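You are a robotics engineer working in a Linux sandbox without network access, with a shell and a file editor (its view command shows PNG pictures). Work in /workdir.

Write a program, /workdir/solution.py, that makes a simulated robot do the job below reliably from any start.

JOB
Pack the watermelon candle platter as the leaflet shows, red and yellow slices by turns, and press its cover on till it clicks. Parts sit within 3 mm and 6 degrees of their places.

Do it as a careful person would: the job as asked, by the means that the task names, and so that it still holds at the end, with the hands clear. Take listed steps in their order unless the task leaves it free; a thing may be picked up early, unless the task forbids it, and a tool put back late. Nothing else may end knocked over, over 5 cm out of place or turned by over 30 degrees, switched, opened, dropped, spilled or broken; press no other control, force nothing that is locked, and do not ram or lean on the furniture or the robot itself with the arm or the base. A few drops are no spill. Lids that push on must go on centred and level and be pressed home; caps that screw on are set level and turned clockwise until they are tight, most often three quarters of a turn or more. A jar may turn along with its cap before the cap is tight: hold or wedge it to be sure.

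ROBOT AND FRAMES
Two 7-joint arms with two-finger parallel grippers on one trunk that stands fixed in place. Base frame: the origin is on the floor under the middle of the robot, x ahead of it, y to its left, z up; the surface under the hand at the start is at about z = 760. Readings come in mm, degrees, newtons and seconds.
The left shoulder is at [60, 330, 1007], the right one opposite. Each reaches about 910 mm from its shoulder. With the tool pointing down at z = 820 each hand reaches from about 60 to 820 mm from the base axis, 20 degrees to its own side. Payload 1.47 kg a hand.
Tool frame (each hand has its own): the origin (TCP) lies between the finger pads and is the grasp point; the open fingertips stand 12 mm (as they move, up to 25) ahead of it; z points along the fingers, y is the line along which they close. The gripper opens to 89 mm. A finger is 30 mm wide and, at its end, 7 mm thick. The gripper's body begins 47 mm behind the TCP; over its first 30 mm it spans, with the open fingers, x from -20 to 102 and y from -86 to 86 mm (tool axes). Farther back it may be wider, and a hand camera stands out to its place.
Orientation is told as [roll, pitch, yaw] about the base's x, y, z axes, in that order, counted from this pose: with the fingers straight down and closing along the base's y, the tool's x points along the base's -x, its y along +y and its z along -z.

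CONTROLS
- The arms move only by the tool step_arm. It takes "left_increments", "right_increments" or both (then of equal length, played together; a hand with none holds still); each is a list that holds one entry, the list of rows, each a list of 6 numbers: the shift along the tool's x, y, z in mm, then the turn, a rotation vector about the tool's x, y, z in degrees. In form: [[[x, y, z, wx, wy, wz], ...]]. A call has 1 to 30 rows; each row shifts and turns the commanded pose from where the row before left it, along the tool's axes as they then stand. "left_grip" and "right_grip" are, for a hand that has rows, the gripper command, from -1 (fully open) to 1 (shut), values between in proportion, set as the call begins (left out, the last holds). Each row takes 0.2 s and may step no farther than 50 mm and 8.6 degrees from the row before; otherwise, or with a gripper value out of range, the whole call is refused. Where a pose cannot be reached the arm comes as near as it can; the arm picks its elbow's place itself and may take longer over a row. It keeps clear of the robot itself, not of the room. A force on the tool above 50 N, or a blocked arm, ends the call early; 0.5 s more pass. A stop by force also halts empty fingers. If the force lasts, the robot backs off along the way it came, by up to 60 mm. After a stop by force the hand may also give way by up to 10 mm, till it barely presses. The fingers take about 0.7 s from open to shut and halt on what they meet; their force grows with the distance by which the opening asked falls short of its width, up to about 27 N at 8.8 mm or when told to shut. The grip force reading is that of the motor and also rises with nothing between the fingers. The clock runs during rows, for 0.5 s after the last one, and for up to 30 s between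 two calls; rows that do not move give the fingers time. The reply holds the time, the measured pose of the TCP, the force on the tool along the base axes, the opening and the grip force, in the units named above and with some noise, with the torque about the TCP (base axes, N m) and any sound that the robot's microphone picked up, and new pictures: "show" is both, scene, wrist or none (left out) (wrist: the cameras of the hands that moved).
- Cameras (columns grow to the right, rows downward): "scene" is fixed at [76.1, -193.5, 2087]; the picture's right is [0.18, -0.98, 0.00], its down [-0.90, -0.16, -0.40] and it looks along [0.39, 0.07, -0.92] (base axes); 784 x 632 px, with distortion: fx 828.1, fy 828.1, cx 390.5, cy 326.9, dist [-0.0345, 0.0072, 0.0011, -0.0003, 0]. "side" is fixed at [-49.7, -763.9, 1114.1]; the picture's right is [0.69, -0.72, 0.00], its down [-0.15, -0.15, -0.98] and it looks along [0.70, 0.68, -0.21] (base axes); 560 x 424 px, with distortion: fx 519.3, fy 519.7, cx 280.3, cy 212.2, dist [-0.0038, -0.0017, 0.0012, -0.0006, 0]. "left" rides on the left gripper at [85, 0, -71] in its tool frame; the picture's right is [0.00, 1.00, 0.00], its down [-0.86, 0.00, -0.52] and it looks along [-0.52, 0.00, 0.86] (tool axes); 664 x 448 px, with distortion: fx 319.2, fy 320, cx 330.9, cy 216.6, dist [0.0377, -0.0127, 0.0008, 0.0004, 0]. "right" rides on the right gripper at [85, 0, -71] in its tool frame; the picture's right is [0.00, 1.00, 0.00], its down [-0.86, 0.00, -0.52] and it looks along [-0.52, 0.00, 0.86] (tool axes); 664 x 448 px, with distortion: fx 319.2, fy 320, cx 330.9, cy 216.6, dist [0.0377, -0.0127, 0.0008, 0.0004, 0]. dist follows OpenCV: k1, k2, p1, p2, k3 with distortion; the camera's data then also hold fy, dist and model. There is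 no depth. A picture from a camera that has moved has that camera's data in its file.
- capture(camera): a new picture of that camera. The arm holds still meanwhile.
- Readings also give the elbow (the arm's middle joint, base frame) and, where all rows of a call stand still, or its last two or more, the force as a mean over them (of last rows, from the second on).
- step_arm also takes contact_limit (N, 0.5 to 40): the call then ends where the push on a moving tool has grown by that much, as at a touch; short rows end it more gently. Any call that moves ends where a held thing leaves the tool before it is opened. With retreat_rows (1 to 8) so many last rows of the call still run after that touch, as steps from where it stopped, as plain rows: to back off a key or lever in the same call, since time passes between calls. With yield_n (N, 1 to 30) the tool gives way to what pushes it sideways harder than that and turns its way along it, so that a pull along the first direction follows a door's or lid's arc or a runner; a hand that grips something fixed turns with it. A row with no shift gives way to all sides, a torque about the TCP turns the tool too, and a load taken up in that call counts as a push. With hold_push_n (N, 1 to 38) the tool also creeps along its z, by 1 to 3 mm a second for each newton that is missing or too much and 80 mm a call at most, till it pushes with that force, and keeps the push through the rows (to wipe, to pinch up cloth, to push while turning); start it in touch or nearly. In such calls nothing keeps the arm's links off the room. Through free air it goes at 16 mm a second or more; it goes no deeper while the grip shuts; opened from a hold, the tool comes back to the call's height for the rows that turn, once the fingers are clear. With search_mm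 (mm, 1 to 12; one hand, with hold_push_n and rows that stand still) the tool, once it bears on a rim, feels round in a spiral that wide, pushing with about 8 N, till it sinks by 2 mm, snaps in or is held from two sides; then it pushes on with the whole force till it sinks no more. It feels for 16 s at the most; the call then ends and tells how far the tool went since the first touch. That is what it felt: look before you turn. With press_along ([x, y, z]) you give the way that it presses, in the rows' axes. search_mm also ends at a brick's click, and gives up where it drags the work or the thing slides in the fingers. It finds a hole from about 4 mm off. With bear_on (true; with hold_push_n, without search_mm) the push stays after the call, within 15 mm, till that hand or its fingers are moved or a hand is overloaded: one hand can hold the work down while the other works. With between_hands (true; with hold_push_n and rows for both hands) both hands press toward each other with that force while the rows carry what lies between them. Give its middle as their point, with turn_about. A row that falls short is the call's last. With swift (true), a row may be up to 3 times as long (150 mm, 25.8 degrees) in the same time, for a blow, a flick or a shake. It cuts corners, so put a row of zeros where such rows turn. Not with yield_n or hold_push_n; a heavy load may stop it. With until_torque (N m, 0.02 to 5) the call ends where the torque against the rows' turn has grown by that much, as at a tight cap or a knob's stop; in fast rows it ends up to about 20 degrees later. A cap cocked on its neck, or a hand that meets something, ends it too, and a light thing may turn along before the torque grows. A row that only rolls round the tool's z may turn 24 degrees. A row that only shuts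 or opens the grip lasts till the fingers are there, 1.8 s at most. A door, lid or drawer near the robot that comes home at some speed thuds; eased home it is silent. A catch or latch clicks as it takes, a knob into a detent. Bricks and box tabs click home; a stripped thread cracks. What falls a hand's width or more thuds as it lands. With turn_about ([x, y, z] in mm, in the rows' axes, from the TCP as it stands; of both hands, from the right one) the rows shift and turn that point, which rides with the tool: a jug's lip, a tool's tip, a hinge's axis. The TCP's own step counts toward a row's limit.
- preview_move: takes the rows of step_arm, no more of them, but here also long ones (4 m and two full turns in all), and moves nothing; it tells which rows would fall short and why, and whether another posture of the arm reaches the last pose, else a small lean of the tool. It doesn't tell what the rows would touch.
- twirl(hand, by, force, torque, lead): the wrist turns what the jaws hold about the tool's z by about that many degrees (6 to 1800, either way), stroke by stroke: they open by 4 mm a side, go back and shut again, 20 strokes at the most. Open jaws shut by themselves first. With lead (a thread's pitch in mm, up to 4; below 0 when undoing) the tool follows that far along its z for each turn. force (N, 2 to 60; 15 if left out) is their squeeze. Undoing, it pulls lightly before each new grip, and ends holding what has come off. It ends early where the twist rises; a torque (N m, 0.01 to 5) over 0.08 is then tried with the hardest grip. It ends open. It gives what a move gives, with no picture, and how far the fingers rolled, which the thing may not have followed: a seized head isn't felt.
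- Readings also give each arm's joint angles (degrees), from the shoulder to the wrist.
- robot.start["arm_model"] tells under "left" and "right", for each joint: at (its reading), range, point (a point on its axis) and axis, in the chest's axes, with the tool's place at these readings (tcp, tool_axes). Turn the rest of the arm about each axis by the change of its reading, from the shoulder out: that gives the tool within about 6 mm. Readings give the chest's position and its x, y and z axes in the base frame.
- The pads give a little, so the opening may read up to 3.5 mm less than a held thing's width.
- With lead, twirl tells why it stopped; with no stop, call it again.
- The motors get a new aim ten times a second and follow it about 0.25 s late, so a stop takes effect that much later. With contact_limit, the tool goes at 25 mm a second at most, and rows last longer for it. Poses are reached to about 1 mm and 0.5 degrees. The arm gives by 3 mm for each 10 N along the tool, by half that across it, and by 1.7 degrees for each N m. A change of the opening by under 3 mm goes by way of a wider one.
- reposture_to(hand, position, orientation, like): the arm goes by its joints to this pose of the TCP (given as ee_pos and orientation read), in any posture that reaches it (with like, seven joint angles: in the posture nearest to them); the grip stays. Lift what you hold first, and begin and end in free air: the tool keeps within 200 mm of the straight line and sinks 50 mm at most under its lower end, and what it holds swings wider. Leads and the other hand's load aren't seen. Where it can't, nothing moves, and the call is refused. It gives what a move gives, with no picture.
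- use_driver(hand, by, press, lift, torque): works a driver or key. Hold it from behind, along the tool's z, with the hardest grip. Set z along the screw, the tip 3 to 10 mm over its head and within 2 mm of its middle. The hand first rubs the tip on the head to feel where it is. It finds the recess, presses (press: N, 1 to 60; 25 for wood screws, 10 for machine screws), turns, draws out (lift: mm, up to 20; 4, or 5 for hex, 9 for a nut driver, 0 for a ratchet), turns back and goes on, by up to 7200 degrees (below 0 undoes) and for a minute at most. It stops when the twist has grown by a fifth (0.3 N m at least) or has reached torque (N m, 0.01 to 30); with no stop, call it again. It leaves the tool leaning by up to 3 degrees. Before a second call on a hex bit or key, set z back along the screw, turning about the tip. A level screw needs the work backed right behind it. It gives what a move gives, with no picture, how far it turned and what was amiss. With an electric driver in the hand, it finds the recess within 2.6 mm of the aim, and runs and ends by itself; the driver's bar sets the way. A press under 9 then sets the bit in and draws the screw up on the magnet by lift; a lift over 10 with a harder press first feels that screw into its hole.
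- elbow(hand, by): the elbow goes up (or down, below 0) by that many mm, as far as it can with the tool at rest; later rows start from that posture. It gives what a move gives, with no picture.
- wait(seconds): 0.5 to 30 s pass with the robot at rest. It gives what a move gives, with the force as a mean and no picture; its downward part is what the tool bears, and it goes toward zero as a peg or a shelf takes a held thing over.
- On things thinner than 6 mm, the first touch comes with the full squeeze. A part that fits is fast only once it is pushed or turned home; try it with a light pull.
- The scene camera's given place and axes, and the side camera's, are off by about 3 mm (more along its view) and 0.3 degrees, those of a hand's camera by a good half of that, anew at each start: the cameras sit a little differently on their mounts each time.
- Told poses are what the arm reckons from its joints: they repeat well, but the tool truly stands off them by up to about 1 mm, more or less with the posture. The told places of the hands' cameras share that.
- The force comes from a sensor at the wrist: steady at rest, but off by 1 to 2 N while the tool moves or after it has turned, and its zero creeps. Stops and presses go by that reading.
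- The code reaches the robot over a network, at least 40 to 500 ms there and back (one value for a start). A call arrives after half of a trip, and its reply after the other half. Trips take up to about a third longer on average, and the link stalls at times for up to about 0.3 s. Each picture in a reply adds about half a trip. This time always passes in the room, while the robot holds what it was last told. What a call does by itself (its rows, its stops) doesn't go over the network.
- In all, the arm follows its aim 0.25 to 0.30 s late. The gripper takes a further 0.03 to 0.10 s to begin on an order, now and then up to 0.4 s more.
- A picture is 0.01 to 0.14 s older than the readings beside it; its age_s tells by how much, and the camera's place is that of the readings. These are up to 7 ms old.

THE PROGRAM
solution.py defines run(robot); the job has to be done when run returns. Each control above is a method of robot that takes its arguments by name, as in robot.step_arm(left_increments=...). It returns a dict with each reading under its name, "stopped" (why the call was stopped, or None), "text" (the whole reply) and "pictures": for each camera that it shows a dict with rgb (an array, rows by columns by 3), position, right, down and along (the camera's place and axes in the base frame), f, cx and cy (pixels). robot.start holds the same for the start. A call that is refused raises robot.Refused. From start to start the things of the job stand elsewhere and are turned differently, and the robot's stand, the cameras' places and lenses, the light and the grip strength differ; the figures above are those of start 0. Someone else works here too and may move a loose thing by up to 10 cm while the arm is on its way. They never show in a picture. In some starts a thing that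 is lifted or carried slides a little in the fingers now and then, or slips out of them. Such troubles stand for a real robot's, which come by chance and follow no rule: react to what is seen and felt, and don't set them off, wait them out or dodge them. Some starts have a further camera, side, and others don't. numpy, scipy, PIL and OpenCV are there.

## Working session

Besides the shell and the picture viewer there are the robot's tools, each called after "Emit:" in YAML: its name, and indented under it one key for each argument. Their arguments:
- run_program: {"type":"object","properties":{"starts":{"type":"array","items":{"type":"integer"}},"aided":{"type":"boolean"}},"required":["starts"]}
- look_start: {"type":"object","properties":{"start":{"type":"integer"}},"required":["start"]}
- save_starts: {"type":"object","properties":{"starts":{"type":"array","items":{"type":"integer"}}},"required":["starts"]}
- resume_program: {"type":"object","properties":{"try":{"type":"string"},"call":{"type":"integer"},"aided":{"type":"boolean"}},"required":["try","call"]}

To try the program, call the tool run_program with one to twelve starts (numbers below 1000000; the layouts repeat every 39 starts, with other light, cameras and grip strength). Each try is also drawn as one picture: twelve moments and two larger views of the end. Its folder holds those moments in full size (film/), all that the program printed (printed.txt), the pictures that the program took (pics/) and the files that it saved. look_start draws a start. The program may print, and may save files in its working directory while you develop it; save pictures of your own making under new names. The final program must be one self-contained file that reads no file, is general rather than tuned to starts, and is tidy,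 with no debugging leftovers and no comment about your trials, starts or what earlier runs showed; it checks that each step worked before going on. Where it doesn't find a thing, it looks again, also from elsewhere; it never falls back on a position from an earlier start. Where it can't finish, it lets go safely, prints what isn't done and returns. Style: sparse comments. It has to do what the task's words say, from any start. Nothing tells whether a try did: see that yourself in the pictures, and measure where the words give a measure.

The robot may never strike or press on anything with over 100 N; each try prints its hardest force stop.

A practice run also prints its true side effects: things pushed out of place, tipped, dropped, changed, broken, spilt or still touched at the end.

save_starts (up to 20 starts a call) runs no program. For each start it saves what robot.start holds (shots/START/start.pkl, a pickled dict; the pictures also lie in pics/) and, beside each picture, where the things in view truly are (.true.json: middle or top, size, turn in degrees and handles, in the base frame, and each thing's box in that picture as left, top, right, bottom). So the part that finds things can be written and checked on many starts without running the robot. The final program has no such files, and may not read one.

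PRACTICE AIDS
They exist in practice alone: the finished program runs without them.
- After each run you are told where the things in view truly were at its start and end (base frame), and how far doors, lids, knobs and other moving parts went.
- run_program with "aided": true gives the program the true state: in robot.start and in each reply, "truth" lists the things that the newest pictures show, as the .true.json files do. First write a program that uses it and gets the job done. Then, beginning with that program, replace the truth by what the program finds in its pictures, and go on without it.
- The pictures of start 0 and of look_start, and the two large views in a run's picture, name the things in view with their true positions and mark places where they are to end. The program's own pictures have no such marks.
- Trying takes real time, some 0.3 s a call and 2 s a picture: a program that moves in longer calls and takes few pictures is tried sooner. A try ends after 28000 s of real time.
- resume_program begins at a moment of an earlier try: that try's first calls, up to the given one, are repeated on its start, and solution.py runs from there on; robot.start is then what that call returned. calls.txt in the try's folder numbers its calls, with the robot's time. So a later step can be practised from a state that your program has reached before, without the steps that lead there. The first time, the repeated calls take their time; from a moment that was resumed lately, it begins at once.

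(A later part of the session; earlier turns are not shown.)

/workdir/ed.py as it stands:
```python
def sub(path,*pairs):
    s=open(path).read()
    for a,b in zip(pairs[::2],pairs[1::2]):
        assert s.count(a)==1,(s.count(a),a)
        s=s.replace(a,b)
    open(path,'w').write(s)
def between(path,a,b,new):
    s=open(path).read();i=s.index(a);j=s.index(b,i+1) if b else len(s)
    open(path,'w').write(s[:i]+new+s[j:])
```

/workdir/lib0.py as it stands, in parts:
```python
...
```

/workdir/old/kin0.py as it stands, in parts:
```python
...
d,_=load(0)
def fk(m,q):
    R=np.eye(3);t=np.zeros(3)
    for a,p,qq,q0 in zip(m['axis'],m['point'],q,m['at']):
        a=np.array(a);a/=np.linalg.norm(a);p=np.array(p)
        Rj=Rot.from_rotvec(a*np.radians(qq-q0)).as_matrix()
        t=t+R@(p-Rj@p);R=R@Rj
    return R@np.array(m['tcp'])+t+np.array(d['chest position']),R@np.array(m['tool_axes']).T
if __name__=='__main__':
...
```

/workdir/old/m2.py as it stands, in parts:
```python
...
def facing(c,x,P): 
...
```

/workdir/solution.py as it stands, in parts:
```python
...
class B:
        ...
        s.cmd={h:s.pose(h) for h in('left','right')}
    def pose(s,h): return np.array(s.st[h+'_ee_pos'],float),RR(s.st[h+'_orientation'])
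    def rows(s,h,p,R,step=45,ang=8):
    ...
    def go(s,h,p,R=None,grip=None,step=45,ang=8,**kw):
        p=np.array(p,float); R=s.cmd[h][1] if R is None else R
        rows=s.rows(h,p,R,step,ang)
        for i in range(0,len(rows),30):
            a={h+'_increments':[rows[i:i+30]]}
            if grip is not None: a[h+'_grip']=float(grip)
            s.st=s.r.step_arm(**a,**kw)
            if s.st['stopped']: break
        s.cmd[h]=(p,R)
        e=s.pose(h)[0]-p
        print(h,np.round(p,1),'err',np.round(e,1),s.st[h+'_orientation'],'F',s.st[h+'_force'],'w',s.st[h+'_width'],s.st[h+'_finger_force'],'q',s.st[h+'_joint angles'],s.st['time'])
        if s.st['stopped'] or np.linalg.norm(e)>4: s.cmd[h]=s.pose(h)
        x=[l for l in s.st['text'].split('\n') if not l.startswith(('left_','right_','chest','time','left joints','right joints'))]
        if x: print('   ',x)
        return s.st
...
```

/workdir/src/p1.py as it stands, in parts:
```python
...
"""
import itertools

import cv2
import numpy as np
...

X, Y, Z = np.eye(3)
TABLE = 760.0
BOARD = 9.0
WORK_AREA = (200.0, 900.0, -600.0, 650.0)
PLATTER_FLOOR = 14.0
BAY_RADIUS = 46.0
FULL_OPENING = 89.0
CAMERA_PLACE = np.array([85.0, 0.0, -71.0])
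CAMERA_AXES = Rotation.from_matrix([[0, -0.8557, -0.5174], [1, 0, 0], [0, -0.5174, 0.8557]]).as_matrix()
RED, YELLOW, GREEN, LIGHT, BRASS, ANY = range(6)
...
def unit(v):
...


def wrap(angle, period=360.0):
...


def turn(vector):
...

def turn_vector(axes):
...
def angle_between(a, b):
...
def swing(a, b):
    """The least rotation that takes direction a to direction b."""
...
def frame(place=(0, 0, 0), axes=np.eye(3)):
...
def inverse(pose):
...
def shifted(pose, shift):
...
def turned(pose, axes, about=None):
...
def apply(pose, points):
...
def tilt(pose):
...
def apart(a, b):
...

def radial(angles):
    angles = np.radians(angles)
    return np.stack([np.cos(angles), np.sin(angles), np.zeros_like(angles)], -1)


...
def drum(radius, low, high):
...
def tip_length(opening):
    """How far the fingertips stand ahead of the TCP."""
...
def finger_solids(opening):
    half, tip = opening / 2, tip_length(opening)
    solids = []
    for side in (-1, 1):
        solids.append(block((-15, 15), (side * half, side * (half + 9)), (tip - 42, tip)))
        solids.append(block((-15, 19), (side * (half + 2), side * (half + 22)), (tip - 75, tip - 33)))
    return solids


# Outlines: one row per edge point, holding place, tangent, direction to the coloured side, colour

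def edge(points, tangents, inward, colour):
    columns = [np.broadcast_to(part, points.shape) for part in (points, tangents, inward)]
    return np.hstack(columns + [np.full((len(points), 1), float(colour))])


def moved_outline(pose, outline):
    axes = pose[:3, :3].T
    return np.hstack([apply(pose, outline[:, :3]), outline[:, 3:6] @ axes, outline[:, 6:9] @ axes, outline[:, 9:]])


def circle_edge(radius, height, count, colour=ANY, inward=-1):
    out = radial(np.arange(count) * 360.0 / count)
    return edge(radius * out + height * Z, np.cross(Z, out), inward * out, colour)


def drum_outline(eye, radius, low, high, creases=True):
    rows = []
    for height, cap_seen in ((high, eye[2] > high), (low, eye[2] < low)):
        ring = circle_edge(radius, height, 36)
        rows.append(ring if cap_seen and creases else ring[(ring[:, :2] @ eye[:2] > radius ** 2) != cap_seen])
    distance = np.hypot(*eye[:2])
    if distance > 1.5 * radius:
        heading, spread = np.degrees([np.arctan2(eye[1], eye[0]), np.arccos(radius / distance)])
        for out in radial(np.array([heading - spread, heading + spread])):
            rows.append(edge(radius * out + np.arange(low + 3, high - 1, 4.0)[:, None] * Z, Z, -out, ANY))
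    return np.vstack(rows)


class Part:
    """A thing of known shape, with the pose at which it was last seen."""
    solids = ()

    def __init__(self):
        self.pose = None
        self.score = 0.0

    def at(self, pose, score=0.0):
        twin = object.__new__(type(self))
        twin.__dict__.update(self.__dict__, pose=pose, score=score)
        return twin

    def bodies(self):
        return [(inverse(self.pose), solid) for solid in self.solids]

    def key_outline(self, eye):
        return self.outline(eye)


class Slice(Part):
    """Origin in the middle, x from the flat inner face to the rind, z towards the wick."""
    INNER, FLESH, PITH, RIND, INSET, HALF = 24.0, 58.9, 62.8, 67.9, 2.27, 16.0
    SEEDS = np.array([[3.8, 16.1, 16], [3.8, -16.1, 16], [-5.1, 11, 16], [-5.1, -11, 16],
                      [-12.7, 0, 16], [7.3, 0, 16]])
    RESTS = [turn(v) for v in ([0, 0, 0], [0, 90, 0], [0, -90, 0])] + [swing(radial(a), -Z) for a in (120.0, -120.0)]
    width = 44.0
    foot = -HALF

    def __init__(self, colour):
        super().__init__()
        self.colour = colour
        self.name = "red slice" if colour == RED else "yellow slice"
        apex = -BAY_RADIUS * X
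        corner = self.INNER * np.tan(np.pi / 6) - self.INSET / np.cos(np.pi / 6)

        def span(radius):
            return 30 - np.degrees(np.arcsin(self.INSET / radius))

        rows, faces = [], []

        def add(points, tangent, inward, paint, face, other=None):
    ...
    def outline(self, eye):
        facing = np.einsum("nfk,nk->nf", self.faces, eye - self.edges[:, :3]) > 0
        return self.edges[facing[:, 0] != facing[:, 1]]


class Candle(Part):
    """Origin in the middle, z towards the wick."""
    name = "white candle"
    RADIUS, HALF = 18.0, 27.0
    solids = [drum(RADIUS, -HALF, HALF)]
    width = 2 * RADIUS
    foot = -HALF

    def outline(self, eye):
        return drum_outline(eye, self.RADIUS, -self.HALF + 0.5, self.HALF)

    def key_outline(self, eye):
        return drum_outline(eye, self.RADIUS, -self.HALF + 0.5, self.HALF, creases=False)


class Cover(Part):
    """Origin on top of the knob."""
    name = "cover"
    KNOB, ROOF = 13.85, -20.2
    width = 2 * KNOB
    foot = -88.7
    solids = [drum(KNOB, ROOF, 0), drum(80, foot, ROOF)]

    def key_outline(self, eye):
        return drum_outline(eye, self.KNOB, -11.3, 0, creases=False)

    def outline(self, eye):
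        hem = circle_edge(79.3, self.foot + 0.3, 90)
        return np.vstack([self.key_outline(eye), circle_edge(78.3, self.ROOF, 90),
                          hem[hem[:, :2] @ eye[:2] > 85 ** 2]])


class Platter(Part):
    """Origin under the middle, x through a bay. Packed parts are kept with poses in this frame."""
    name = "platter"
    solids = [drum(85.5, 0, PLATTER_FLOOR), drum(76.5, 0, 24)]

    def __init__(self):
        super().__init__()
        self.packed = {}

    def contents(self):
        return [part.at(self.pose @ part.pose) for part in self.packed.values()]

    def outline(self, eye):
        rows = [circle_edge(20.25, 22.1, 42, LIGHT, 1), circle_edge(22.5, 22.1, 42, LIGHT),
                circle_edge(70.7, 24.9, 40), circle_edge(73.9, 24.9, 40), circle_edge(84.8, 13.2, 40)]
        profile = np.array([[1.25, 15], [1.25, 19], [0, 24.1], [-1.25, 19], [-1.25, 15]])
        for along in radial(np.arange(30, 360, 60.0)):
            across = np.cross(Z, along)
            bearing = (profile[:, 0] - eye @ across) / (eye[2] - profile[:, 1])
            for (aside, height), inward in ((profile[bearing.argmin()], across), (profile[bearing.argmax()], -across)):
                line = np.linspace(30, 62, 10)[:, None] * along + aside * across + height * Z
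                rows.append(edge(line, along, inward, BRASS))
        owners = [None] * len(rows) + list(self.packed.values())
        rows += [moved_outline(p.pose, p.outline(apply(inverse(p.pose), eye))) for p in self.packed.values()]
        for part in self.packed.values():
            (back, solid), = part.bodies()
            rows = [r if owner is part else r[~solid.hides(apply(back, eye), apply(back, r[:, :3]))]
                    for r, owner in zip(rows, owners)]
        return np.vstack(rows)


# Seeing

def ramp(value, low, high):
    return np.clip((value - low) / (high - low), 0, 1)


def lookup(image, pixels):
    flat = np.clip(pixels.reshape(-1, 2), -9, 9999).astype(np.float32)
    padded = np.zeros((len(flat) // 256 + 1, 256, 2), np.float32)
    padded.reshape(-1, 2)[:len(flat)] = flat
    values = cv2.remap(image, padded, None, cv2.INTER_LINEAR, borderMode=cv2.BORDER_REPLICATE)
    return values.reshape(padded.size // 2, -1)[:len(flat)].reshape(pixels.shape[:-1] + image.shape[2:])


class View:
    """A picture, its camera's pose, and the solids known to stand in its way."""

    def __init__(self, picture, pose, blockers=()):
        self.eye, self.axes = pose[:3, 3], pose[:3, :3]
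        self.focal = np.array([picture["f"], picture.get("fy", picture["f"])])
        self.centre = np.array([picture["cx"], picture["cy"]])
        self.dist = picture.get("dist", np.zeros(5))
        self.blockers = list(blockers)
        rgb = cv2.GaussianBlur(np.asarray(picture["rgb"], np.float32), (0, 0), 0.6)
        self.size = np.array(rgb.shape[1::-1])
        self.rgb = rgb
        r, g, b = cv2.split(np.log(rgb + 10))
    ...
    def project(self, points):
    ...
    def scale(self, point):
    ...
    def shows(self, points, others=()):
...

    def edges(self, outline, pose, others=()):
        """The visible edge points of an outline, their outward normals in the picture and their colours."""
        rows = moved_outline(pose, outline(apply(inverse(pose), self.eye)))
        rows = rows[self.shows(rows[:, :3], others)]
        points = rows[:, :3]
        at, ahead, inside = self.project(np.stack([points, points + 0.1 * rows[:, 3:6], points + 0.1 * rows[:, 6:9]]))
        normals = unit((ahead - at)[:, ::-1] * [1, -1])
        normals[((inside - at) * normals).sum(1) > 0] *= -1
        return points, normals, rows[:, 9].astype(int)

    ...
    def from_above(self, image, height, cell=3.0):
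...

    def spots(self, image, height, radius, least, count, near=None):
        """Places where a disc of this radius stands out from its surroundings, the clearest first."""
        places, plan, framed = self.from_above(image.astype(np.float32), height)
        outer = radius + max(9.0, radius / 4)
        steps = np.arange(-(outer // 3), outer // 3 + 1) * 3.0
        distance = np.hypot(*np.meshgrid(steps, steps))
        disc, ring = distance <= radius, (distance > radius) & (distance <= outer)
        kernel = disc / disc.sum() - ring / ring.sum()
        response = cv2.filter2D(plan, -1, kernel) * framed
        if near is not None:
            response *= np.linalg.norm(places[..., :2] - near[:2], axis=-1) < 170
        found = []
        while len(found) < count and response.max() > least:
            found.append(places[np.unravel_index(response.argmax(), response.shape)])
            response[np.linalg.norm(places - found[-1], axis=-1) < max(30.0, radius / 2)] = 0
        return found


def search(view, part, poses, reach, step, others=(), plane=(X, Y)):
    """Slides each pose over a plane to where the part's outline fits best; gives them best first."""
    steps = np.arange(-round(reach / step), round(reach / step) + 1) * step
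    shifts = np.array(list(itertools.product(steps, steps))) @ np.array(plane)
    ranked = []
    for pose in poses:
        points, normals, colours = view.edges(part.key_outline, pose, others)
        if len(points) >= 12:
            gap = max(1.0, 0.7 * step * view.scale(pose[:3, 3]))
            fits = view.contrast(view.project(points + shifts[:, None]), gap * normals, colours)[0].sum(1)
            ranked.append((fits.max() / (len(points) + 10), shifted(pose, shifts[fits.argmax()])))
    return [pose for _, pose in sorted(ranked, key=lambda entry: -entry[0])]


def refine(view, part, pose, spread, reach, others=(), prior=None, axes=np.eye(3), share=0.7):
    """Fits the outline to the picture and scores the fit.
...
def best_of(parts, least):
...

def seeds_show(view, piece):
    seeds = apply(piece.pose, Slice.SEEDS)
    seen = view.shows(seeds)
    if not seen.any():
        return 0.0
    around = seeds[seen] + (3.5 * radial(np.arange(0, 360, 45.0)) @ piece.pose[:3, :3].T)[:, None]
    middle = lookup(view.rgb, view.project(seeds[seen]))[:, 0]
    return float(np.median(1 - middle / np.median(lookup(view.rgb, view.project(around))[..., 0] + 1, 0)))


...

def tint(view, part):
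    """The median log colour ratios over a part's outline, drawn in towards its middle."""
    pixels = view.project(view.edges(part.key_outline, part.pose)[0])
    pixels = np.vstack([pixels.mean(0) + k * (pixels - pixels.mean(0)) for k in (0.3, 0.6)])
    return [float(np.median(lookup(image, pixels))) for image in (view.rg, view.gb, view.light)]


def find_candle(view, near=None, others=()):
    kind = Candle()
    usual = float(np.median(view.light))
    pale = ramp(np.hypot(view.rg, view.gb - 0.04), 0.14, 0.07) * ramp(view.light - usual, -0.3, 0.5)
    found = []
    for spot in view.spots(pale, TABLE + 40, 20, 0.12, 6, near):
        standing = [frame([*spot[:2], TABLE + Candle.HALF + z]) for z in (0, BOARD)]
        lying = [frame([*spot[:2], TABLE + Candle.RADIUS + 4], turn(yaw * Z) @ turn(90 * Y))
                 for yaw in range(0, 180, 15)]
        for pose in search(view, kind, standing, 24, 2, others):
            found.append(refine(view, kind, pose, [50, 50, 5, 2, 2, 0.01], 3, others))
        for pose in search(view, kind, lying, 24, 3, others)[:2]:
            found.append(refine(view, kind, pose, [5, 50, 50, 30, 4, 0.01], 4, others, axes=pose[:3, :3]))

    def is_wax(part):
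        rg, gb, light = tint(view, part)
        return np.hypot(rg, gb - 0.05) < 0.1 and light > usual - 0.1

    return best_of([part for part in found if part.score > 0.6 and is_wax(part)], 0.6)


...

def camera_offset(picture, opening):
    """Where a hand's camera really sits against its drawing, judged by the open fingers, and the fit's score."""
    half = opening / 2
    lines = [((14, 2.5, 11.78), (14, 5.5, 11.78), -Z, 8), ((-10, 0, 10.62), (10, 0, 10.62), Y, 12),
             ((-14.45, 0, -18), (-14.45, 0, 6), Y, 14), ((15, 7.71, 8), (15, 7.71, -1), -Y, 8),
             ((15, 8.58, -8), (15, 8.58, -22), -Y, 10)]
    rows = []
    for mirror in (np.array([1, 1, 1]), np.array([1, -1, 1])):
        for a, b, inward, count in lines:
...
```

View /workdir/v/a.png

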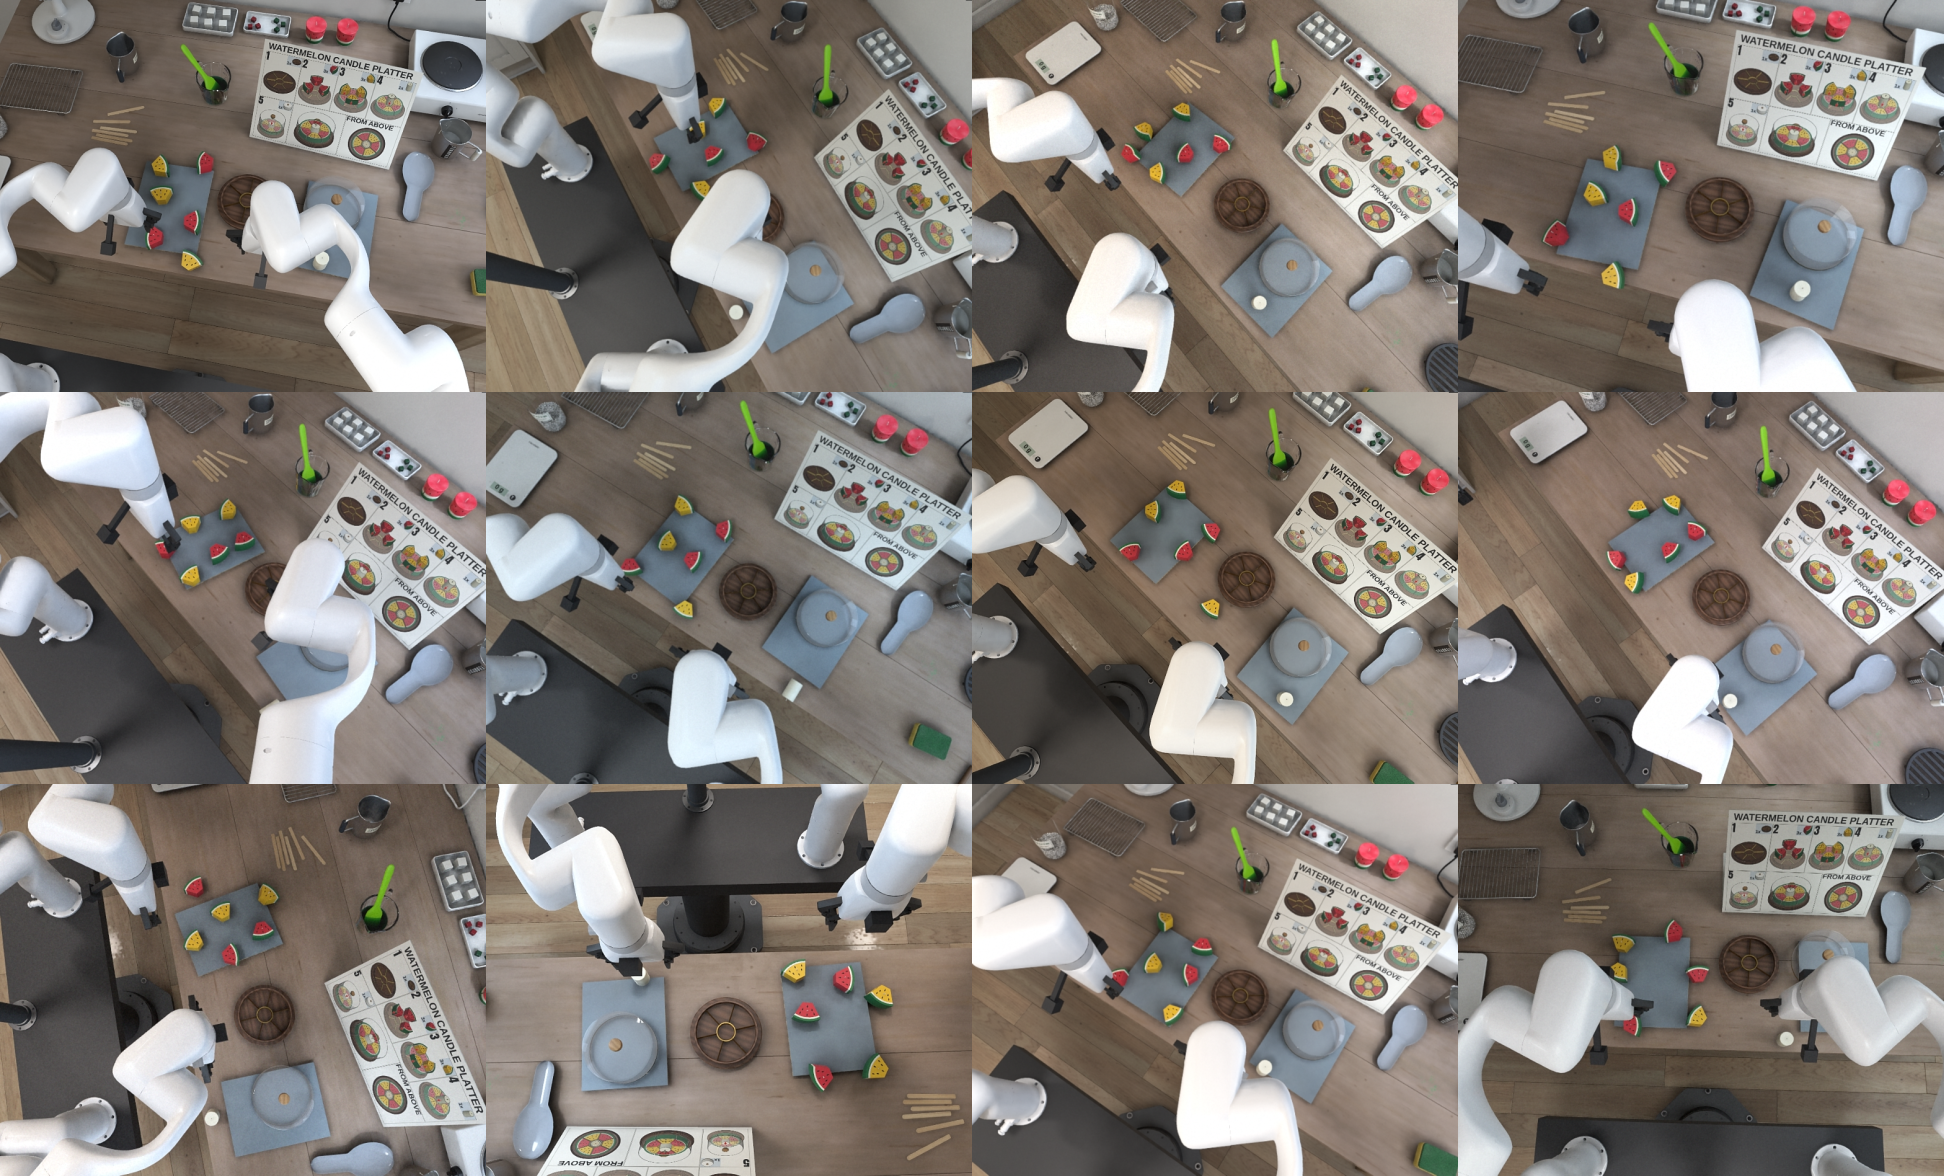

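```bash
cd /workdir && export OMP_NUM_THREADS=1 OPENBLAS_NUM_THREADS=1 && cat > t3.py <<'E'
import sys,re,glob
sys.path[:0]=['src','old']
from p1 import *
from kin0 import fk,d
def posture(S,tool):
    along=tool[:3,2];flange=tool[:3,3]-247*along;back=S-flange
    back=back-76*unit(back-(back@along)*along);st=np.linalg.norm(back)
    rise=np.degrees(np.arccos(min((st**2+351**2-298**2)/(2*351*st),1)))+13
    fore=-turn(rise*unit(np.cross(back,Z)))@back@tool[:3,:3]
    return st,np.degrees(np.arctan2(fore[1],fore[0])),angle_between(fore,Z)
seen=set()
for f in sorted(glob.glob('runs/*/log.txt')+glob.glob('runs/*/printed.txt')):
    for l in open(f):
        m=re.search(r'^(left|right).* q (\[[^\]]*\])',l)
        if not m:continue
        h,q=m[1],eval(m[2]);p,R=fk(d['arm_model'][h],q);T=frame(p,R)
        k=(h,)+tuple(np.round(np.array(q)/45).astype(int))
        if k in seen:continue
        seen.add(k)
        st,sp,b=posture(np.array([60,330 if h=='left' else -330,1007.]),T)
        print(h[0],p.round(),'lean %d'%angle_between(R[:,2],-Z),'st %d spin %d q7 %d | bend %d q6 %d q5 %d'%(st,sp,q[6],b,q[5],q[4]))
E
python3 t3.py
```

```text
r [ 625. -122.  917.] lean 23 st 648 spin 161 q7 -167 | bend 112 q6 116 q5 32
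r [ 652. -104.  846.] lean 10 st 607 spin 162 q7 -173 | bend 76 q6 81 q5 29
r [ 616. -106.  842.] lean 19 st 451 spin 137 q7 -162 | bend 24 q6 24 q5 11
r [ 560. -200. 1001.] lean 0 st 502 spin 165 q7 -169 | bend 70 q6 70 q5 5
r [ 653. -302.  961.] lean 21 st 648 spin 177 q7 -175 | bend 116 q6 118 q5 -7
r [ 667. -343.  930.] lean 0 st 558 spin -178 q7 -175 | bend 66 q6 67 q5 -9
r [ 510. -326.  884.] lean 0 st 393 spin 179 q7 -175 | bend 48 q6 48 q5 -5
r [ 500. -299. 1000.] lean 0 st 436 spin 176 q7 -162 | bend 67 q6 69 q5 -16
l [628. 134. 864.] lean 26 st 648 spin -163 q7 -166 | bend 110 q6 113 q5 22
l [632. 133. 859.] lean 0 st 538 spin -161 q7 -171 | bend 56 q6 58 q5 16
l [506. 121. 858.] lean 0 st 427 spin -154 q7 -160 | bend 46 q6 47 q5 8
l [481. 121. 855.] lean 24 st 312 spin -100 q7 -117 | bend 17 q6 16 q5 -38
l [ 399.  400. 1050.] lean 0 st 395 spin 168 q7 -150 | bend 77 q6 97 q5 -41
r [473. -18. 860.] lean 10 st 478 spin 132 q7 -137 | bend 57 q6 59 q5 17
r [448. -40. 860.] lean 10 st 401 spin 79 q7 -81 | bend 41 q6 43 q5 20
r [417. -29. 860.] lean 10 st 358 spin 0 q7 -1 | bend 30 q6 31 q5 2
r [410.   3. 859.] lean 10 st 400 spin -79 q7 70 | bend 41 q6 40 q5 -4
r [437.  24. 860.] lean 9 st 477 spin -132 q7 117 | bend 57 q6 58 q5 10
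r [467.  14. 860.] lean 9 st 512 spin 179 q7 162 | bend 64 q6 70 q5 26
r [436. -22. 864.] lean 20 st 349 spin -117 q7 119 | bend 24 q6 26 q5 33
r [457.  -5. 863.] lean 20 st 528 spin -21 q7 12 | bend 75 q6 79 q5 23
r [432.   3. 864.] lean 19 st 444 spin 62 q7 -69 | bend 54 q6 53 q5 -18
r [ 480. -200. 1000.] lean 0 st 435 spin 132 q7 -128 | bend 67 q6 68 q5 -5
r [ 519. -266.  938.] lean 0 st 428 spin 142 q7 -142 | bend 58 q6 58 q5 1
r [ 506. -265.  938.] lean 0 st 416 spin 21 q7 -20 | bend 57 q6 58 q5 -1
r [ 513. -254.  939.] lean 0 st 422 spin -99 q7 99 | bend 57 q6 58 q5 0
r [ 558. -287.  938.] lean 29 st 564 spin -24 q7 18 | bend 95 q6 98 q5 23
r [ 513. -210.  937.] lean 30 st 467 spin 48 q7 -53 | bend 74 q6 74 q5 -25
r [ 450. -200. 1000.] lean 0 st 411 spin 71 q7 -69 | bend 67 q6 67 q5 -3
r [ 361. -196.  901.] lean 9 st 329 spin -18 q7 19 | bend 61 q6 61 q5 4
r [ 366. -193.  901.] lean 9 st 259 spin -131 q7 126 | bend 43 q6 45 q5 20
r [ 400. -401. 1051.] lean 0 st 396 spin 11 q7 -1 | bend 77 q6 78 q5 -10
l [481. 242. 851.] lean 0 st 366 spin -147 q7 -114 | bend 42 q6 57 q5 -45
l [455. 263. 851.] lean 0 st 336 spin -89 q7 -66 | bend 41 q6 47 q5 -31
l [424. 252. 849.] lean 0 st 310 spin -27 q7 -11 | bend 40 q6 44 q5 -21
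l [420. 220. 851.] lean 0 st 313 spin 37 q7 46 | bend 40 q6 42 q5 -12
l [444. 199. 850.] lean 0 st 342 spin 98 q7 100 | bend 41 q6 41 q5 -2
l [475. 211. 850.] lean 0 st 366 spin 156 q7 153 | bend 42 q6 42 q5 4
l [466. 185. 851.] lean 20 st 426 spin 147 q7 135 | bend 62 q6 60 q5 -3
l [402. 239. 851.] lean 20 st 203 spin 15 q7 49 | bend 13 q6 29 q5 -62
l [482. 268. 851.] lean 20 st 412 spin -142 q7 -89 | bend 59 q6 77 q5 -48
r [ 300. -449. 1049.] lean 0 st 346 spin 116 q7 -92 | bend 82 q6 88 q5 -20
l [400. 451. 900.] lean 0 st 317 spin -109 q7 -77 | bend 50 q6 63 q5 -40
l [400. 449. 792.] lean 0 st 287 spin -109 q7 -74 | bend 29 q6 42 q5 -48
l [400. 450. 810.] lean 0 st 288 spin -108 q7 -75 | bend 32 q6 44 q5 -45
l [400. 449. 810.] lean 45 st 382 spin -156 q7 -105 | bend 68 q6 63 q5 -21
l [400. 450. 793.] lean 15 st 269 spin -69 q7 -65 | bend 27 q6 34 q5 -48
l [400. 449. 810.] lean 15 st 270 spin -72 q7 -65 | bend 30 q6 40 q5 -49
r [ 300. -450. 1051.] lean 0 st 348 spin 56 q7 -41 | bend 82 q6 85 q5 -13
l [ 400.  301. 1000.] lean 0 st 357 spin -84 q7 -60 | bend 69 q6 76 q5 -25
l [400. 300. 999.] lean 0 st 357 spin -15 q7 0 | bend 69 q6 72 q5 -17
l [450. 231. 881.] lean 0 st 347 spin -3 q7 0 | bend 46 q6 47 q5 -5
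l [489.  -7. 865.] lean 0 st 481 spin -50 q7 -57 | bend 51 q6 52 q5 9
l [489.  -8. 850.] lean 0 st 478 spin -50 q7 -57 | bend 49 q6 50 q5 10
l [569. 189. 881.] lean 30 st 390 spin -102 q7 -95 | bend 35 q6 37 q5 50
l [418.  32. 865.] lean 30 st 369 spin 120 q7 105 | bend 45 q6 41 q5 -32
l [324. 314. 881.] lean 0 st 225 spin -86 q7 -38 | bend 52 q6 85 q5 -56
l [324. 314. 841.] lean 0 st 206 spin -86 q7 -36 | bend 42 q6 81 q5 -64
l [323. 313. 808.] lean 0 st 195 spin -86 q7 -35 | bend 33 q6 77 q5 -71
l [421. -49. 864.] lean 0 st 459 spin 17 q7 47 | bend 49 q6 62 q5 -43
l [419. -49. 814.] lean 0 st 450 spin 17 q7 49 | bend 42 q6 57 q5 -48
l [541. 292. 881.] lean 0 st 423 spin 5 q7 34 | bend 49 q6 60 q5 -39
l [422. 321. 880.] lean 30 st 213 spin -102 q7 -4 | bend 29 q6 42 q5 -67
l [396. -10. 864.] lean 30 st 329 spin -107 q7 -9 | bend 29 q6 37 q5 -65
l [395.  -8. 824.] lean 30 st 324 spin -121 q7 -7 | bend 25 q6 33 q5 -71
l [ 298.  449. 1051.] lean 30 st 385 spin -143 q7 -59 | bend 98 q6 110 q5 -33
r [441.  -9. 884.] lean 0 st 440 spin -10 q7 13 | bend 51 q6 51 q5 -4
```

```bash
cd /workdir && cp src/p1.py old/p1_v1.py && cat > e1.py <<'E'
from ed import *
P='src/p1.py'
sub(P,'import itertools\n','import itertools\nfrom collections import namedtuple\n',
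'X, Y, Z = np.eye(3)\n','X, Y, Z = np.eye(3)\nDOWN = np.diag([-1.0, 1.0, -1.0])\n',
'''def radial(angles):''','''def differ(a, b, shift, angle):
    step = inverse(a) @ b
    return np.linalg.norm(step[:3, 3]) > shift or np.linalg.norm(turn_vector(step[:3, :3])) > angle


def heading(direction):
    return float(np.degrees(np.arctan2(direction[1], direction[0])))


def grid(*axes):
    return np.array(list(itertools.product(*axes)), float)


def radial(angles):''',
'''        heading, spread = np.degrees([np.arctan2(eye[1], eye[0]), np.arccos(radius / distance)])
        for out in radial(np.array([heading - spread, heading + spread])):''',
'''        spread = np.degrees(np.arccos(radius / distance))
        for out in radial(heading(eye) + np.array([-spread, spread])):''',
'np.array(list(itertools.product(steps, steps))) @ np.array(plane)','grid(steps, steps) @ np.array(plane)',
'''    return solids


# Outlines''','''    return solids


def hand_points(opening):
    """Points over the fingers, the gripper's body, its camera and the wrist."""
    half, tip = opening / 2, tip_length(opening)
    side = np.vstack([grid((-15, -5, 5, 15), half + np.array([0, 2.5, 7.5]), tip - np.array([0, 5, 10, 16, 28])),
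                      grid((-15, 19), [half + 22], (tip - 33, tip - 55)),
                      grid((-20, 20), (20, 55, 86), [-47]),
                      grid((60, 102), [22], [-47]),
                      grid((-42, 42), [25], (-110, -150, -200, -250))])
    return np.vstack([side, side * [1, -1, 1]])


def holds(top, width, shapes, yaws):
    """Tool poses in a part's frame, closing along its x. A shape is the tool's lean about that line,
    and how far below the part's top and how far off its middle the lower corner of the fingers is."""
    poses = []
    for (lean, depth, aside), yaw in itertools.product(shapes, yaws):
        level = turn(yaw * Z) @ DOWN
        axes = level @ turn(lean * Y)
        poses.append(frame(aside * level[:, 0] + (top - depth) * Z - axes @ [-15, 0, tip_length(width)], axes))
    return poses


# Outlines''')
between(P,'class Part:','class Slice','''class Part:
    """A thing of known shape, with the pose at which it was last seen."""
    solids = ()
    twists = [frame(axes=turn(yaw * Z)) for yaw in range(0, 360, 30)]
    rests = [np.eye(3)]
    spread = [20, 20, 20, 8, 8, 0.01]
    least_score = 0.62

    def __init__(self):
        self.pose = None
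        self.score = 0.0

    def at(self, pose, score=0.0):
        twin = object.__new__(type(self))
        twin.__dict__.update(self.__dict__, pose=pose, score=score)
        return twin

    def flipped(self):
        return self.at(self.pose @ frame(axes=turn(180 * X)), self.score)

    def bodies(self):
        """The solids that block the view."""
        return [(inverse(self.pose), self.solids[0])]

    def corners(self):
        return apply(self.pose, np.vstack([solid.corners for solid in self.solids]))

    def distance(self, points):
        local = apply(inverse(self.pose), points)
        return np.min([solid.distance(local) for solid in self.solids], 0)

    def key_outline(self, eye):
        return self.outline(eye)

    def right_way_up(self, view, others):
        return self

    def track(self, view, others):
        """The part as the picture shows it near its last pose, or None."""
        fits = [refine(view, self, self.pose, self.spread, 3, others, axes=self.pose[:3, :3])]
        if fits[0].score < 0.85:
            poses = search(view, self, [shifted(self.pose, z * Z) for z in (-8, 0, 8)], 16, 2, others)
            fits += [refine(view, self, pose, self.spread, 4, others, axes=pose[:3, :3]) for pose in poses]
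        best = best_of(fits, self.least_score)
        return best and best.right_way_up(view, others)


''')
sub(P,'''    RESTS = [turn(v) for v in ([0, 0, 0], [0, 90, 0], [0, -90, 0])] + [swing(radial(a), -Z) for a in (120.0, -120.0)]
    width = 44.0
    foot = -HALF
''','''    twists = [np.eye(4)]
    rests = [np.eye(3)] + [swing(radial(angle), -Z) for angle in (120.0, -120.0, 0.0, 180.0)]
    spread = [20, 20, 20, 15, 15, 30]
    count, width, radius, hover = 3, 44.0, 35.0, 50.0
    holds = holds(HALF, width, [(0, 17, -15), (15, 19, -14), (30, 20, -11), (30, 12.5, -7.2),
                                (42, 20, -4), (42, 14, -1.5)], (90, -90))
''',
'''        return self.edges[facing[:, 0] != facing[:, 1]]
''','''        return self.edges[facing[:, 0] != facing[:, 1]]

    def seat(self, slot):
        # Red slices sit a little far out, which leaves room for a finger between their tips.
        radius = BAY_RADIUS + (0.6 if self.colour == RED else 0.3)
        return frame(radius * radial(60.0 * slot) + (PLATTER_FLOOR + self.HALF) * Z, turn(60 * slot * Z))

    def right_way_up(self, view, others):
        near, far = facing_first(view, self)
        seeds = apply(near.pose, self.SEEDS)
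        seeds = seeds[view.shows(seeds, others)]
        if len(seeds) < 3 or view.scale(seeds[0]) < 1 or angle_between(near.pose[:3, 2], view.eye - seeds[0]) > 70:
            return self
        around = seeds + (3.5 * radial(np.arange(0, 360, 45.0)) @ near.pose[:3, :3].T)[:, None]
        flesh = np.median(lookup(view.rgb, view.project(around))[..., 0], 0)
        return near if np.median(lookup(view.rgb, view.project(seeds))[:, 0] / (flesh + 1)) < 0.85 else far

    def fit(self, view, spot, others):
        spread = [50, 50, 8, 15, 15, 50]
        found = []
        for rest in self.rests:
            height = TABLE + 5 - (self.solids[0].corners @ rest[2]).min()
            place = view.eye + (spot - view.eye) * (view.eye[2] - height - 8) / (view.eye[2] - spot[2]) - 8 * Z
            poses = [frame(place, turn(yaw * Z) @ rest) for yaw in range(0, 360, 15)]
            poses = search(view, self, poses, 21, 3.5, others)[:3]
            found += [refine(view, self, pose, spread, 6, others) for pose in poses[:2]]
            if not best_of(found, 0.85):
                leans = [turn(18 * axis) for axis in radial(np.arange(0, 360, 45.0))]
                poses = search(view, self, [turned(p, lean) for p in poses for lean in leans], 9, 3, others)
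                found += [refine(view, self, pose, spread, 5, others) for pose in poses[:3]]
            if best_of(found, 0.75):
                break
        return best_of(found, self.least_score)

    def find(self, view, others):
        found = []
        for spot in view.spots(view.paints[..., self.colour], TABLE + 32, 18, 0.2, 7):
            known = list(others) + found
            if view.shows(spot[None], known)[0]:
                piece = self.fit(view, spot, known)
                if piece and all(part.distance(piece.pose[:3, 3]) > 2 for part in known):
                    found.append(piece.right_way_up(view, known))
        return found
''')
between(P,'class Candle(Part)','class Platter','''class Candle(Part):
    """Origin in the middle, z towards the wick."""
    name = "white candle"
    HALF = 27.0
    count, width, radius, hover = 1, 36.0, 18.0, 50.0
    solids = [drum(radius, -HALF, HALF)]
    rests = [np.eye(3), turn(90 * X), turn(-90 * X)]
    holds = holds(HALF, width, [(0, 18, -15), (25, 19, -11), (40, 19, -4), (65, 40, -4)], [90])

    def seat(self, slot):
        return frame((PLATTER_FLOOR + self.HALF) * Z)

    def outline(self, eye):
        return drum_outline(eye, self.radius, -self.HALF + 0.5, self.HALF)

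    def key_outline(self, eye):
        return drum_outline(eye, self.radius, -self.HALF + 0.5, self.HALF, creases=False)

    def find(self, view, others):
        usual = float(np.median(view.light))
        pale = ramp(np.hypot(view.rg, view.gb - 0.04), 0.14, 0.07) * ramp(view.light - usual, -0.3, 0.5)
        found = []
        for spot in view.spots(pale, TABLE + 40, 20, 0.12, 6):
            standing = [frame([*spot[:2], TABLE + self.HALF + z]) for z in (0, BOARD)]
            lying = [frame([*spot[:2], TABLE + self.radius + 4], turn(yaw * Z) @ turn(90 * Y))
                     for yaw in range(0, 180, 15)]
            for pose in search(view, self, standing, 24, 2, others):
                found.append(refine(view, self, pose, [50, 50, 5, 2, 2, 0.01], 3, others))
            for pose in search(view, self, lying, 24, 3, others)[:2]:
                found.append(refine(view, self, pose, [5, 50, 50, 30, 4, 0.01], 4, others, axes=pose[:3, :3]))

        def is_wax(part):
            rg, gb, light = tint(view, part)
            return np.hypot(rg, gb - 0.05) < 0.1 and light > usual - 0.1

        return [part for part in found if part.score > 0.78 and is_wax(part)]


class Cover(Part):
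    """Origin on top of the knob."""
    name = "cover"
    KNOB, ROOF, FOOT = 13.85, -20.2, -88.7
    count, width, radius, hover = 1, 2 * KNOB, 80.0, 72.0
    solids = [drum(KNOB, ROOF, 0), drum(radius, FOOT, ROOF)]
    spread = [20, 20, 20, 3, 3, 0.01]
    holds = holds(0, width, [(0, 18, -15), (25, 18, -10), (40, 18, -3)], [90])

    def seat(self, slot):
        return frame((PLATTER_FLOOR + 0.5 - self.FOOT) * Z)

    def key_outline(self, eye):
        return drum_outline(eye, self.KNOB, -11.3, 0, creases=False)

    def outline(self, eye):
        hem = circle_edge(79.3, self.FOOT + 0.3, 90)
        return np.vstack([self.key_outline(eye), circle_edge(78.3, self.ROOF, 90),
                          hem[hem[:, :2] @ eye[:2] > 85 ** 2]])

    def find(self, view, others):
        tan = np.clip(view.gb, -0.1, 0.3) * (1 - view.paints[..., :LIGHT].max(-1))
        found = []
        for spot in view.spots(tan, TABLE + BOARD - self.FOOT, 14, 0.05, 6):
            for pose in search(view, self, [frame(spot - z * Z) for z in (0, BOARD)], 15, 1.5):
                found.append(refine(view, self, pose, [50, 50, 3, 1.5, 1.5, 0.01], 2))

        def is_wood(part):
            rg, gb, _ = tint(view, part)
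            return 0.08 < rg < 0.45 and 0.15 < gb < 0.6 and gb > rg - 0.04

        return [part for part in found if part.score > 0.77 and is_wood(part)]


''')
sub(P,'''    solids = [drum(85.5, 0, PLATTER_FLOOR), drum(76.5, 0, 24)]
''','''    solids = [drum(76.5, 0, 24), drum(85.5, 0, PLATTER_FLOOR)]
    least_score = 0.5
''','''                    for r, owner in zip(rows, owners)]
        return np.vstack(rows)
''','''                    for r, owner in zip(rows, owners)]
        return np.vstack(rows)

    def fit(self, view, pose, others):
        level = frame([*pose[:2, 3], TABLE], turn(heading(pose[:3, 0]) * Z))
        return refine(view, self, pose, [20, 20, 0.5, 0.1, 0.1, 10], 2, others, level, share=0.4)

    def scan(self, view, poses, reach, others):
        found = []
        for pose in search(view, self, poses, reach, 3, others)[:2]:
            poses = search(view, self, [turned(pose, turn(yaw * Z)) for yaw in (-3, -1.5, 0, 1.5, 3)], 3, 1, others)
            found += [self.fit(view, pose, others) for pose in poses[:1]]
        return found

    def track(self, view, others):
        fits = [self.fit(view, self.pose, others)]
        if fits[0].score < 0.7:
            fits += self.scan(view, [self.pose], 15, others)
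        return best_of(fits, self.least_score)

    def find(self, view, others):
        dark = np.maximum(ramp(float(np.median(view.light)) - view.light, 0, 0.5) * ramp(view.rg, 0.03, 0.15),
                          view.paints[..., :LIGHT].max(-1))
        yaws = range(0, 360, 6) if self.packed else range(-30, 30, 4)
        found = []
        for spot in view.spots(dark, TABLE + 20, 84, 0.15, 3):
            if not best_of(found, 0.7):
                found += self.scan(view, [frame([*spot[:2], TABLE], turn(yaw * Z)) for yaw in yaws], 21, others)
        return [part for part in found if part.score > self.least_score]
''',
'''    def edges(self, outline, pose, others=()):''','''    def sees(self, part, others, share):
        points = apply(part.pose, part.key_outline(apply(inverse(part.pose), self.eye))[:, :3])
        return self.shows(points, others).mean() > share

    def edges(self, outline, pose, others=()):''',
'least, count, near=None):','least, count):',
'''        if near is not None:
            response *= np.linalg.norm(places[..., :2] - near[:2], axis=-1) < 170
''','')
between(P,'def seeds_show','def tint','''def facing_first(view, part):
    """A part and its upturned twin, the one whose top faces the camera first."""
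    twins = part, part.flipped()
    return twins if part.pose[:3, 2] @ (view.eye - part.pose[:3, 3]) > 0 else twins[::-1]


''')
between(P,'def find_candle','def camera_offset','')
E
python3 e1.py
cat > src/p2.py <<'E'
# Moving

class Setback(Exception):
    """A step did not work out; the job goes on from a fresh look."""


def clearance(points, things, floor):
    return min([points[:, 2].min() - floor] + [thing.distance(points).min() for thing in things])


def line(start, goal, pace):
    shift, angle = (goal - start)[:3, 3], turn_vector(goal[:3, :3] @ start[:3, :3].T)
    count = int(max(np.linalg.norm(shift) / pace, np.linalg.norm(angle) / min(pace, 7))) + 1
    return [turned(shifted(start, k * shift), turn(k * angle)) for k in np.arange(1, count + 1) / count]


class Arm:
    UPPER_ARM, FOREARM, WRIST_OFFSET, HAND, REACH = 298.0, 351.0, 76.0, 247.0, 640.0

    def __init__(self, robot, side):
        self.robot, self.side = robot, side
        start, model = robot.start, robot.start["arm_model"][side]
        self.shoulder = start["chest position"] + np.array(model["point"][0]) @ start["chest axes"]
        self.spin_sense = -np.sign(np.dot(model["axis"][-1], model["tool_axes"][2]))
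        self.camera, self.camera_score = frame(CAMERA_PLACE, CAMERA_AXES), 0.5
        self.load = None
        self.parked = False
        self.read(start)
        self.calibrate(start["pictures"][side])

    def read(self, reply):
        axes = Rotation.from_euler("xyz", reply[self.side + "_orientation"], degrees=True).as_matrix()
        self.tool = frame(reply[self.side + "_ee_pos"], axes @ DOWN)
        self.opening = reply[self.side + "_width"]
        self.push = reply[self.side + "_force"][2]
        self.spin = self.spin_sense * reply[self.side + "_joint angles"][-1]
        self.reply = reply
        if self.load and self.opening < self.load.width - 6:
            name, self.load = self.load.name, None
            raise Setback(f"the {name} slipped out of the fingers")

    def calibrate(self, picture):
        if self.opening > FULL_OPENING - 1 and self.camera_score < 0.9:
            offset, score = camera_offset(picture, self.opening)
            if score > self.camera_score:
                self.camera, self.camera_score = frame(CAMERA_PLACE + offset, CAMERA_AXES), score

    def look(self):
        self.follow([self.tool], show="wrist")
        picture = self.reply["pictures"][self.side]
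        self.calibrate(picture)
        fingers = [(inverse(self.tool), solid) for solid in finger_solids(self.opening)]
        return View(picture, self.tool @ self.camera, fingers)

    def held(self):
        """The load, whose pose is kept in the tool's frame, as it stands in the base frame."""
        return self.load.at(self.tool @ self.load.pose)

    def posture(self, tool):
        """With the elbow up: the wrist's distance from the shoulder, the hand's spin and its bend."""
        along = tool[:3, 2]
        back = self.shoulder - tool[:3, 3] + self.HAND * along
        back = back - self.WRIST_OFFSET * unit(back - (back @ along) * along)
        stretch = np.linalg.norm(back)
        cosine = (stretch ** 2 + self.FOREARM ** 2 - self.UPPER_ARM ** 2) / (2 * self.FOREARM * stretch)
        rise = np.arccos(min(cosine, 1)) + np.radians(13)
        forearm = -(np.cos(rise) * unit(back) + np.sin(rise) * unit(Z - back * back[2] / stretch ** 2)) @ tool[:3, :3]
        return stretch, heading(forearm), angle_between(forearm, Z)

    def effort(self, tool):
        stretch, spin, bend = self.posture(tool)
        if not (120 < stretch < self.REACH and abs(spin) < 160 and bend > 15):
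            return np.inf
        limits = ramp(stretch, 610, self.REACH) + ramp(abs(spin), 125, 160) + ramp(bend, 35, 15)
        return limits + angle_between(tool[:3, 2], -Z) / 30 + abs(spin) / 1000

    def within_reach(self, tool):
        inward = unit((self.shoulder - tool[:3, 3]) * [1, 1, 0])
        return shifted(tool, 1.1 * max(self.posture(tool)[0] - self.REACH - 3, 0) * inward)

    def rows(self, poses):
        steps = [inverse(a) @ b for a, b in zip([self.tool] + poses, poses)]
        return [np.r_[step[:3, 3], turn_vector(step[:3, :3])].tolist() for step in steps]

    def follow(self, poses, **options):
        """Goes through the poses; False if something stopped the arm."""
        rows = self.rows(poses)
        for first in range(0, len(rows), 30):
            self.read(self.robot.step_arm(**{self.side + "_increments": [rows[first:first + 30]]}, **options))
            if self.reply["stopped"]:
                return False
        return True

    def go(self, goal, pace=20.0, **options):
        return self.follow(line(self.tool, goal, pace), **options)

    def settle(self, goal):
        for _ in range(3):
            if differ(self.tool, goal, 0.5, 0.4):
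                self.go(goal, 4)

    def set_opening(self, opening):
        self.follow([self.tool], **{self.side + "_grip": 1 - 2 * min(opening / FULL_OPENING, 1)})

    def attitude(self, tool, spin):
        """The tool's lean from upright and its yaw, which runs on over the wrist's whole range."""
        lean = swing(-Z, tool[:3, 2])
        near = heading(tool[:3, 3] - self.shoulder) + spin
        return np.r_[turn_vector(lean), near + wrap(heading(tool[:3, 0] @ lean) - near)]

    def route(self, goal, things):
        """Up, across at the least height that clears everything, and down."""
        pace, floor = (28.0, TABLE + 48) if self.load else (45.0, TABLE + 100)
        points = np.vstack([hand_points(self.opening)] + ([self.load.corners()] if self.load else []))
        first, last = self.attitude(self.tool, self.spin), self.attitude(goal, self.posture(goal)[1])
        angle = np.linalg.norm((last - first)[:3]) + abs(last[3] - first[3])
        count = int(max(np.linalg.norm((goal - self.tool)[:3, 3]) / pace, angle / 8)) + 2
        axes = [turn(a[:3]) @ turn((a[3] + 180) * Z) @ DOWN for a in np.linspace(first, last, count)]
        for height in np.arange(floor, floor + 300, 10):
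            ends = [np.r_[pose[:2, 3], max(pose[2, 3], height)] for pose in (self.tool, goal)]
            across = [frame(*pair) for pair in zip(np.linspace(*ends, count), axes)]
            if all(clearance(apply(pose, points), things, floor) > 12 for pose in across):
                break
        corners = [self.tool] + [self.within_reach(pose) for pose in across + [goal]]
        return [pose for a, b in zip(corners, corners[1:]) for pose in line(a, b, pace + 1)]

    def can_follow(self, poses):
        rows = self.rows(poses[::-(len(poses) // 30 + 1)][::-1])
        return "every row is in reach" in self.robot.preview_move(**{self.side + "_increments": [rows]})["text"]

    def travel(self, goal, things):
        self.parked = False
        poses = self.route(goal, things)
        if not self.can_follow(poses):
            self.read(self.robot.elbow(hand=self.side, by=200))
            poses = self.route(goal, things)
            if not self.can_follow(poses):
                self.reposture(goal)
                poses = self.route(goal, things)
        if not self.follow(poses) or differ(self.tool, poses[-1], 12, 4):
            raise Setback(f"the {self.side} arm did not get where it was sent")

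    def reposture(self, goal):
        start, end = (self.within_reach(shifted(pose, max(TABLE + 240 - pose[2, 3], 0) * Z))
                      for pose in (self.tool, goal))
        self.go(start)
        angles = Rotation.from_matrix(end[:3, :3] @ DOWN).as_euler("xyz", degrees=True)
        self.read(self.robot.reposture_to(hand=self.side, position=end[:3, 3].tolist(), orientation=angles.tolist()))

    def upright(self, place, spin=0.0):
        return frame(place, turn((heading(place - self.shoulder) + spin + 180) * Z) @ DOWN)

    def park(self, things):
        if not self.parked:
            place = self.shoulder + [250, 190 * np.sign(self.shoulder[1]), 20]
            self.travel(self.upright(place, np.clip(self.spin, -90, 90)), things)
            self.parked = True
E
sed -i 's|np.linalg.norm(angle) / min(pace, 7)|np.linalg.norm(angle) / min(pace, 8.2)|' src/p2.py
cat > src/p3.py <<'E'
# The job

Stance = namedtuple("Stance", "cost tool opening")
Move = namedtuple("Move", "cost part arm hold pick slot")
STAGING_COST, BLOCKED_COST = 20.0, 100.0
ENTRY = 13.0


class Job:
    def __init__(self, robot):
        self.robot = robot
        self.arms = [Arm(robot, side) for side in ("left", "right")]
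        self.kinds = [Slice(RED), Slice(YELLOW), Candle(), Cover()]
        self.platter = Platter()
        self.loose = []
        self.closed = False
        self.overview = None

    # What is known

    def things(self, but=None):
        fixed = [] if self.platter.pose is None else [self.platter] + self.platter.contents()
        return fixed + [part for part in self.loose if part is not but]

    def left_to_pack(self, kind):
        return 0 if self.closed else kind.count - sum(part.name == kind.name for part in self.platter.packed.values())

    def due(self):
        return next((kind for kind in self.kinds if self.left_to_pack(kind)), None)

    def loose_of(self, kind):
        return [part for part in self.loose if part.name == kind.name]

    def unseen(self, kind):
        held = sum(arm.load.name == kind.name for arm in self.arms if arm.load)
        return self.left_to_pack(kind) - len(self.loose_of(kind)) - held

    def free_slots(self, kind):
        packed = self.platter.packed
        if not isinstance(kind, Slice):
            return [] if kind.name in packed else [kind.name]
        bays = {slot: part for slot, part in packed.items() if isinstance(part, Slice)}
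        return [slot for slot in range(6) if slot not in bays
                and all(((slot - other) % 2 == 0) == (part.colour == kind.colour) for other, part in bays.items())]

    def is_seated(self, part, slot):
        error = inverse(self.platter.pose @ part.seat(slot)) @ part.pose
        if not isinstance(part, Slice):
            error = frame(error[:3, 3], swing(Z, error[:3, 2]))
        return not differ(np.eye(4), error, 3.0, 5.0)

    # Looking

    def observe(self, view):
        """Brings all that is known up to date with a picture."""
        held = [arm.held() for arm in self.arms if arm.load]
        platter_seen = self.observe_platter(view, self.loose + held)
        for part in list(self.loose):
            others = self.things(but=part) + held
            if view.sees(part, others, 0.6):
                seen = part.track(view, others)
                if seen:
                    part.pose, part.score = seen.pose, seen.score
                else:
                    self.loose.remove(part)
        if not held:
            for kind in self.kinds:
                if self.unseen(kind) > 0 and (view is self.overview or kind is self.due()):
                    found = sorted(kind.find(view, self.things()), key=lambda part: -part.score)
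                    self.loose += found[:self.unseen(kind)]
        if platter_seen and view.scale(self.platter.pose[:3, 3]) > 1:
            self.check_packing(view, held)

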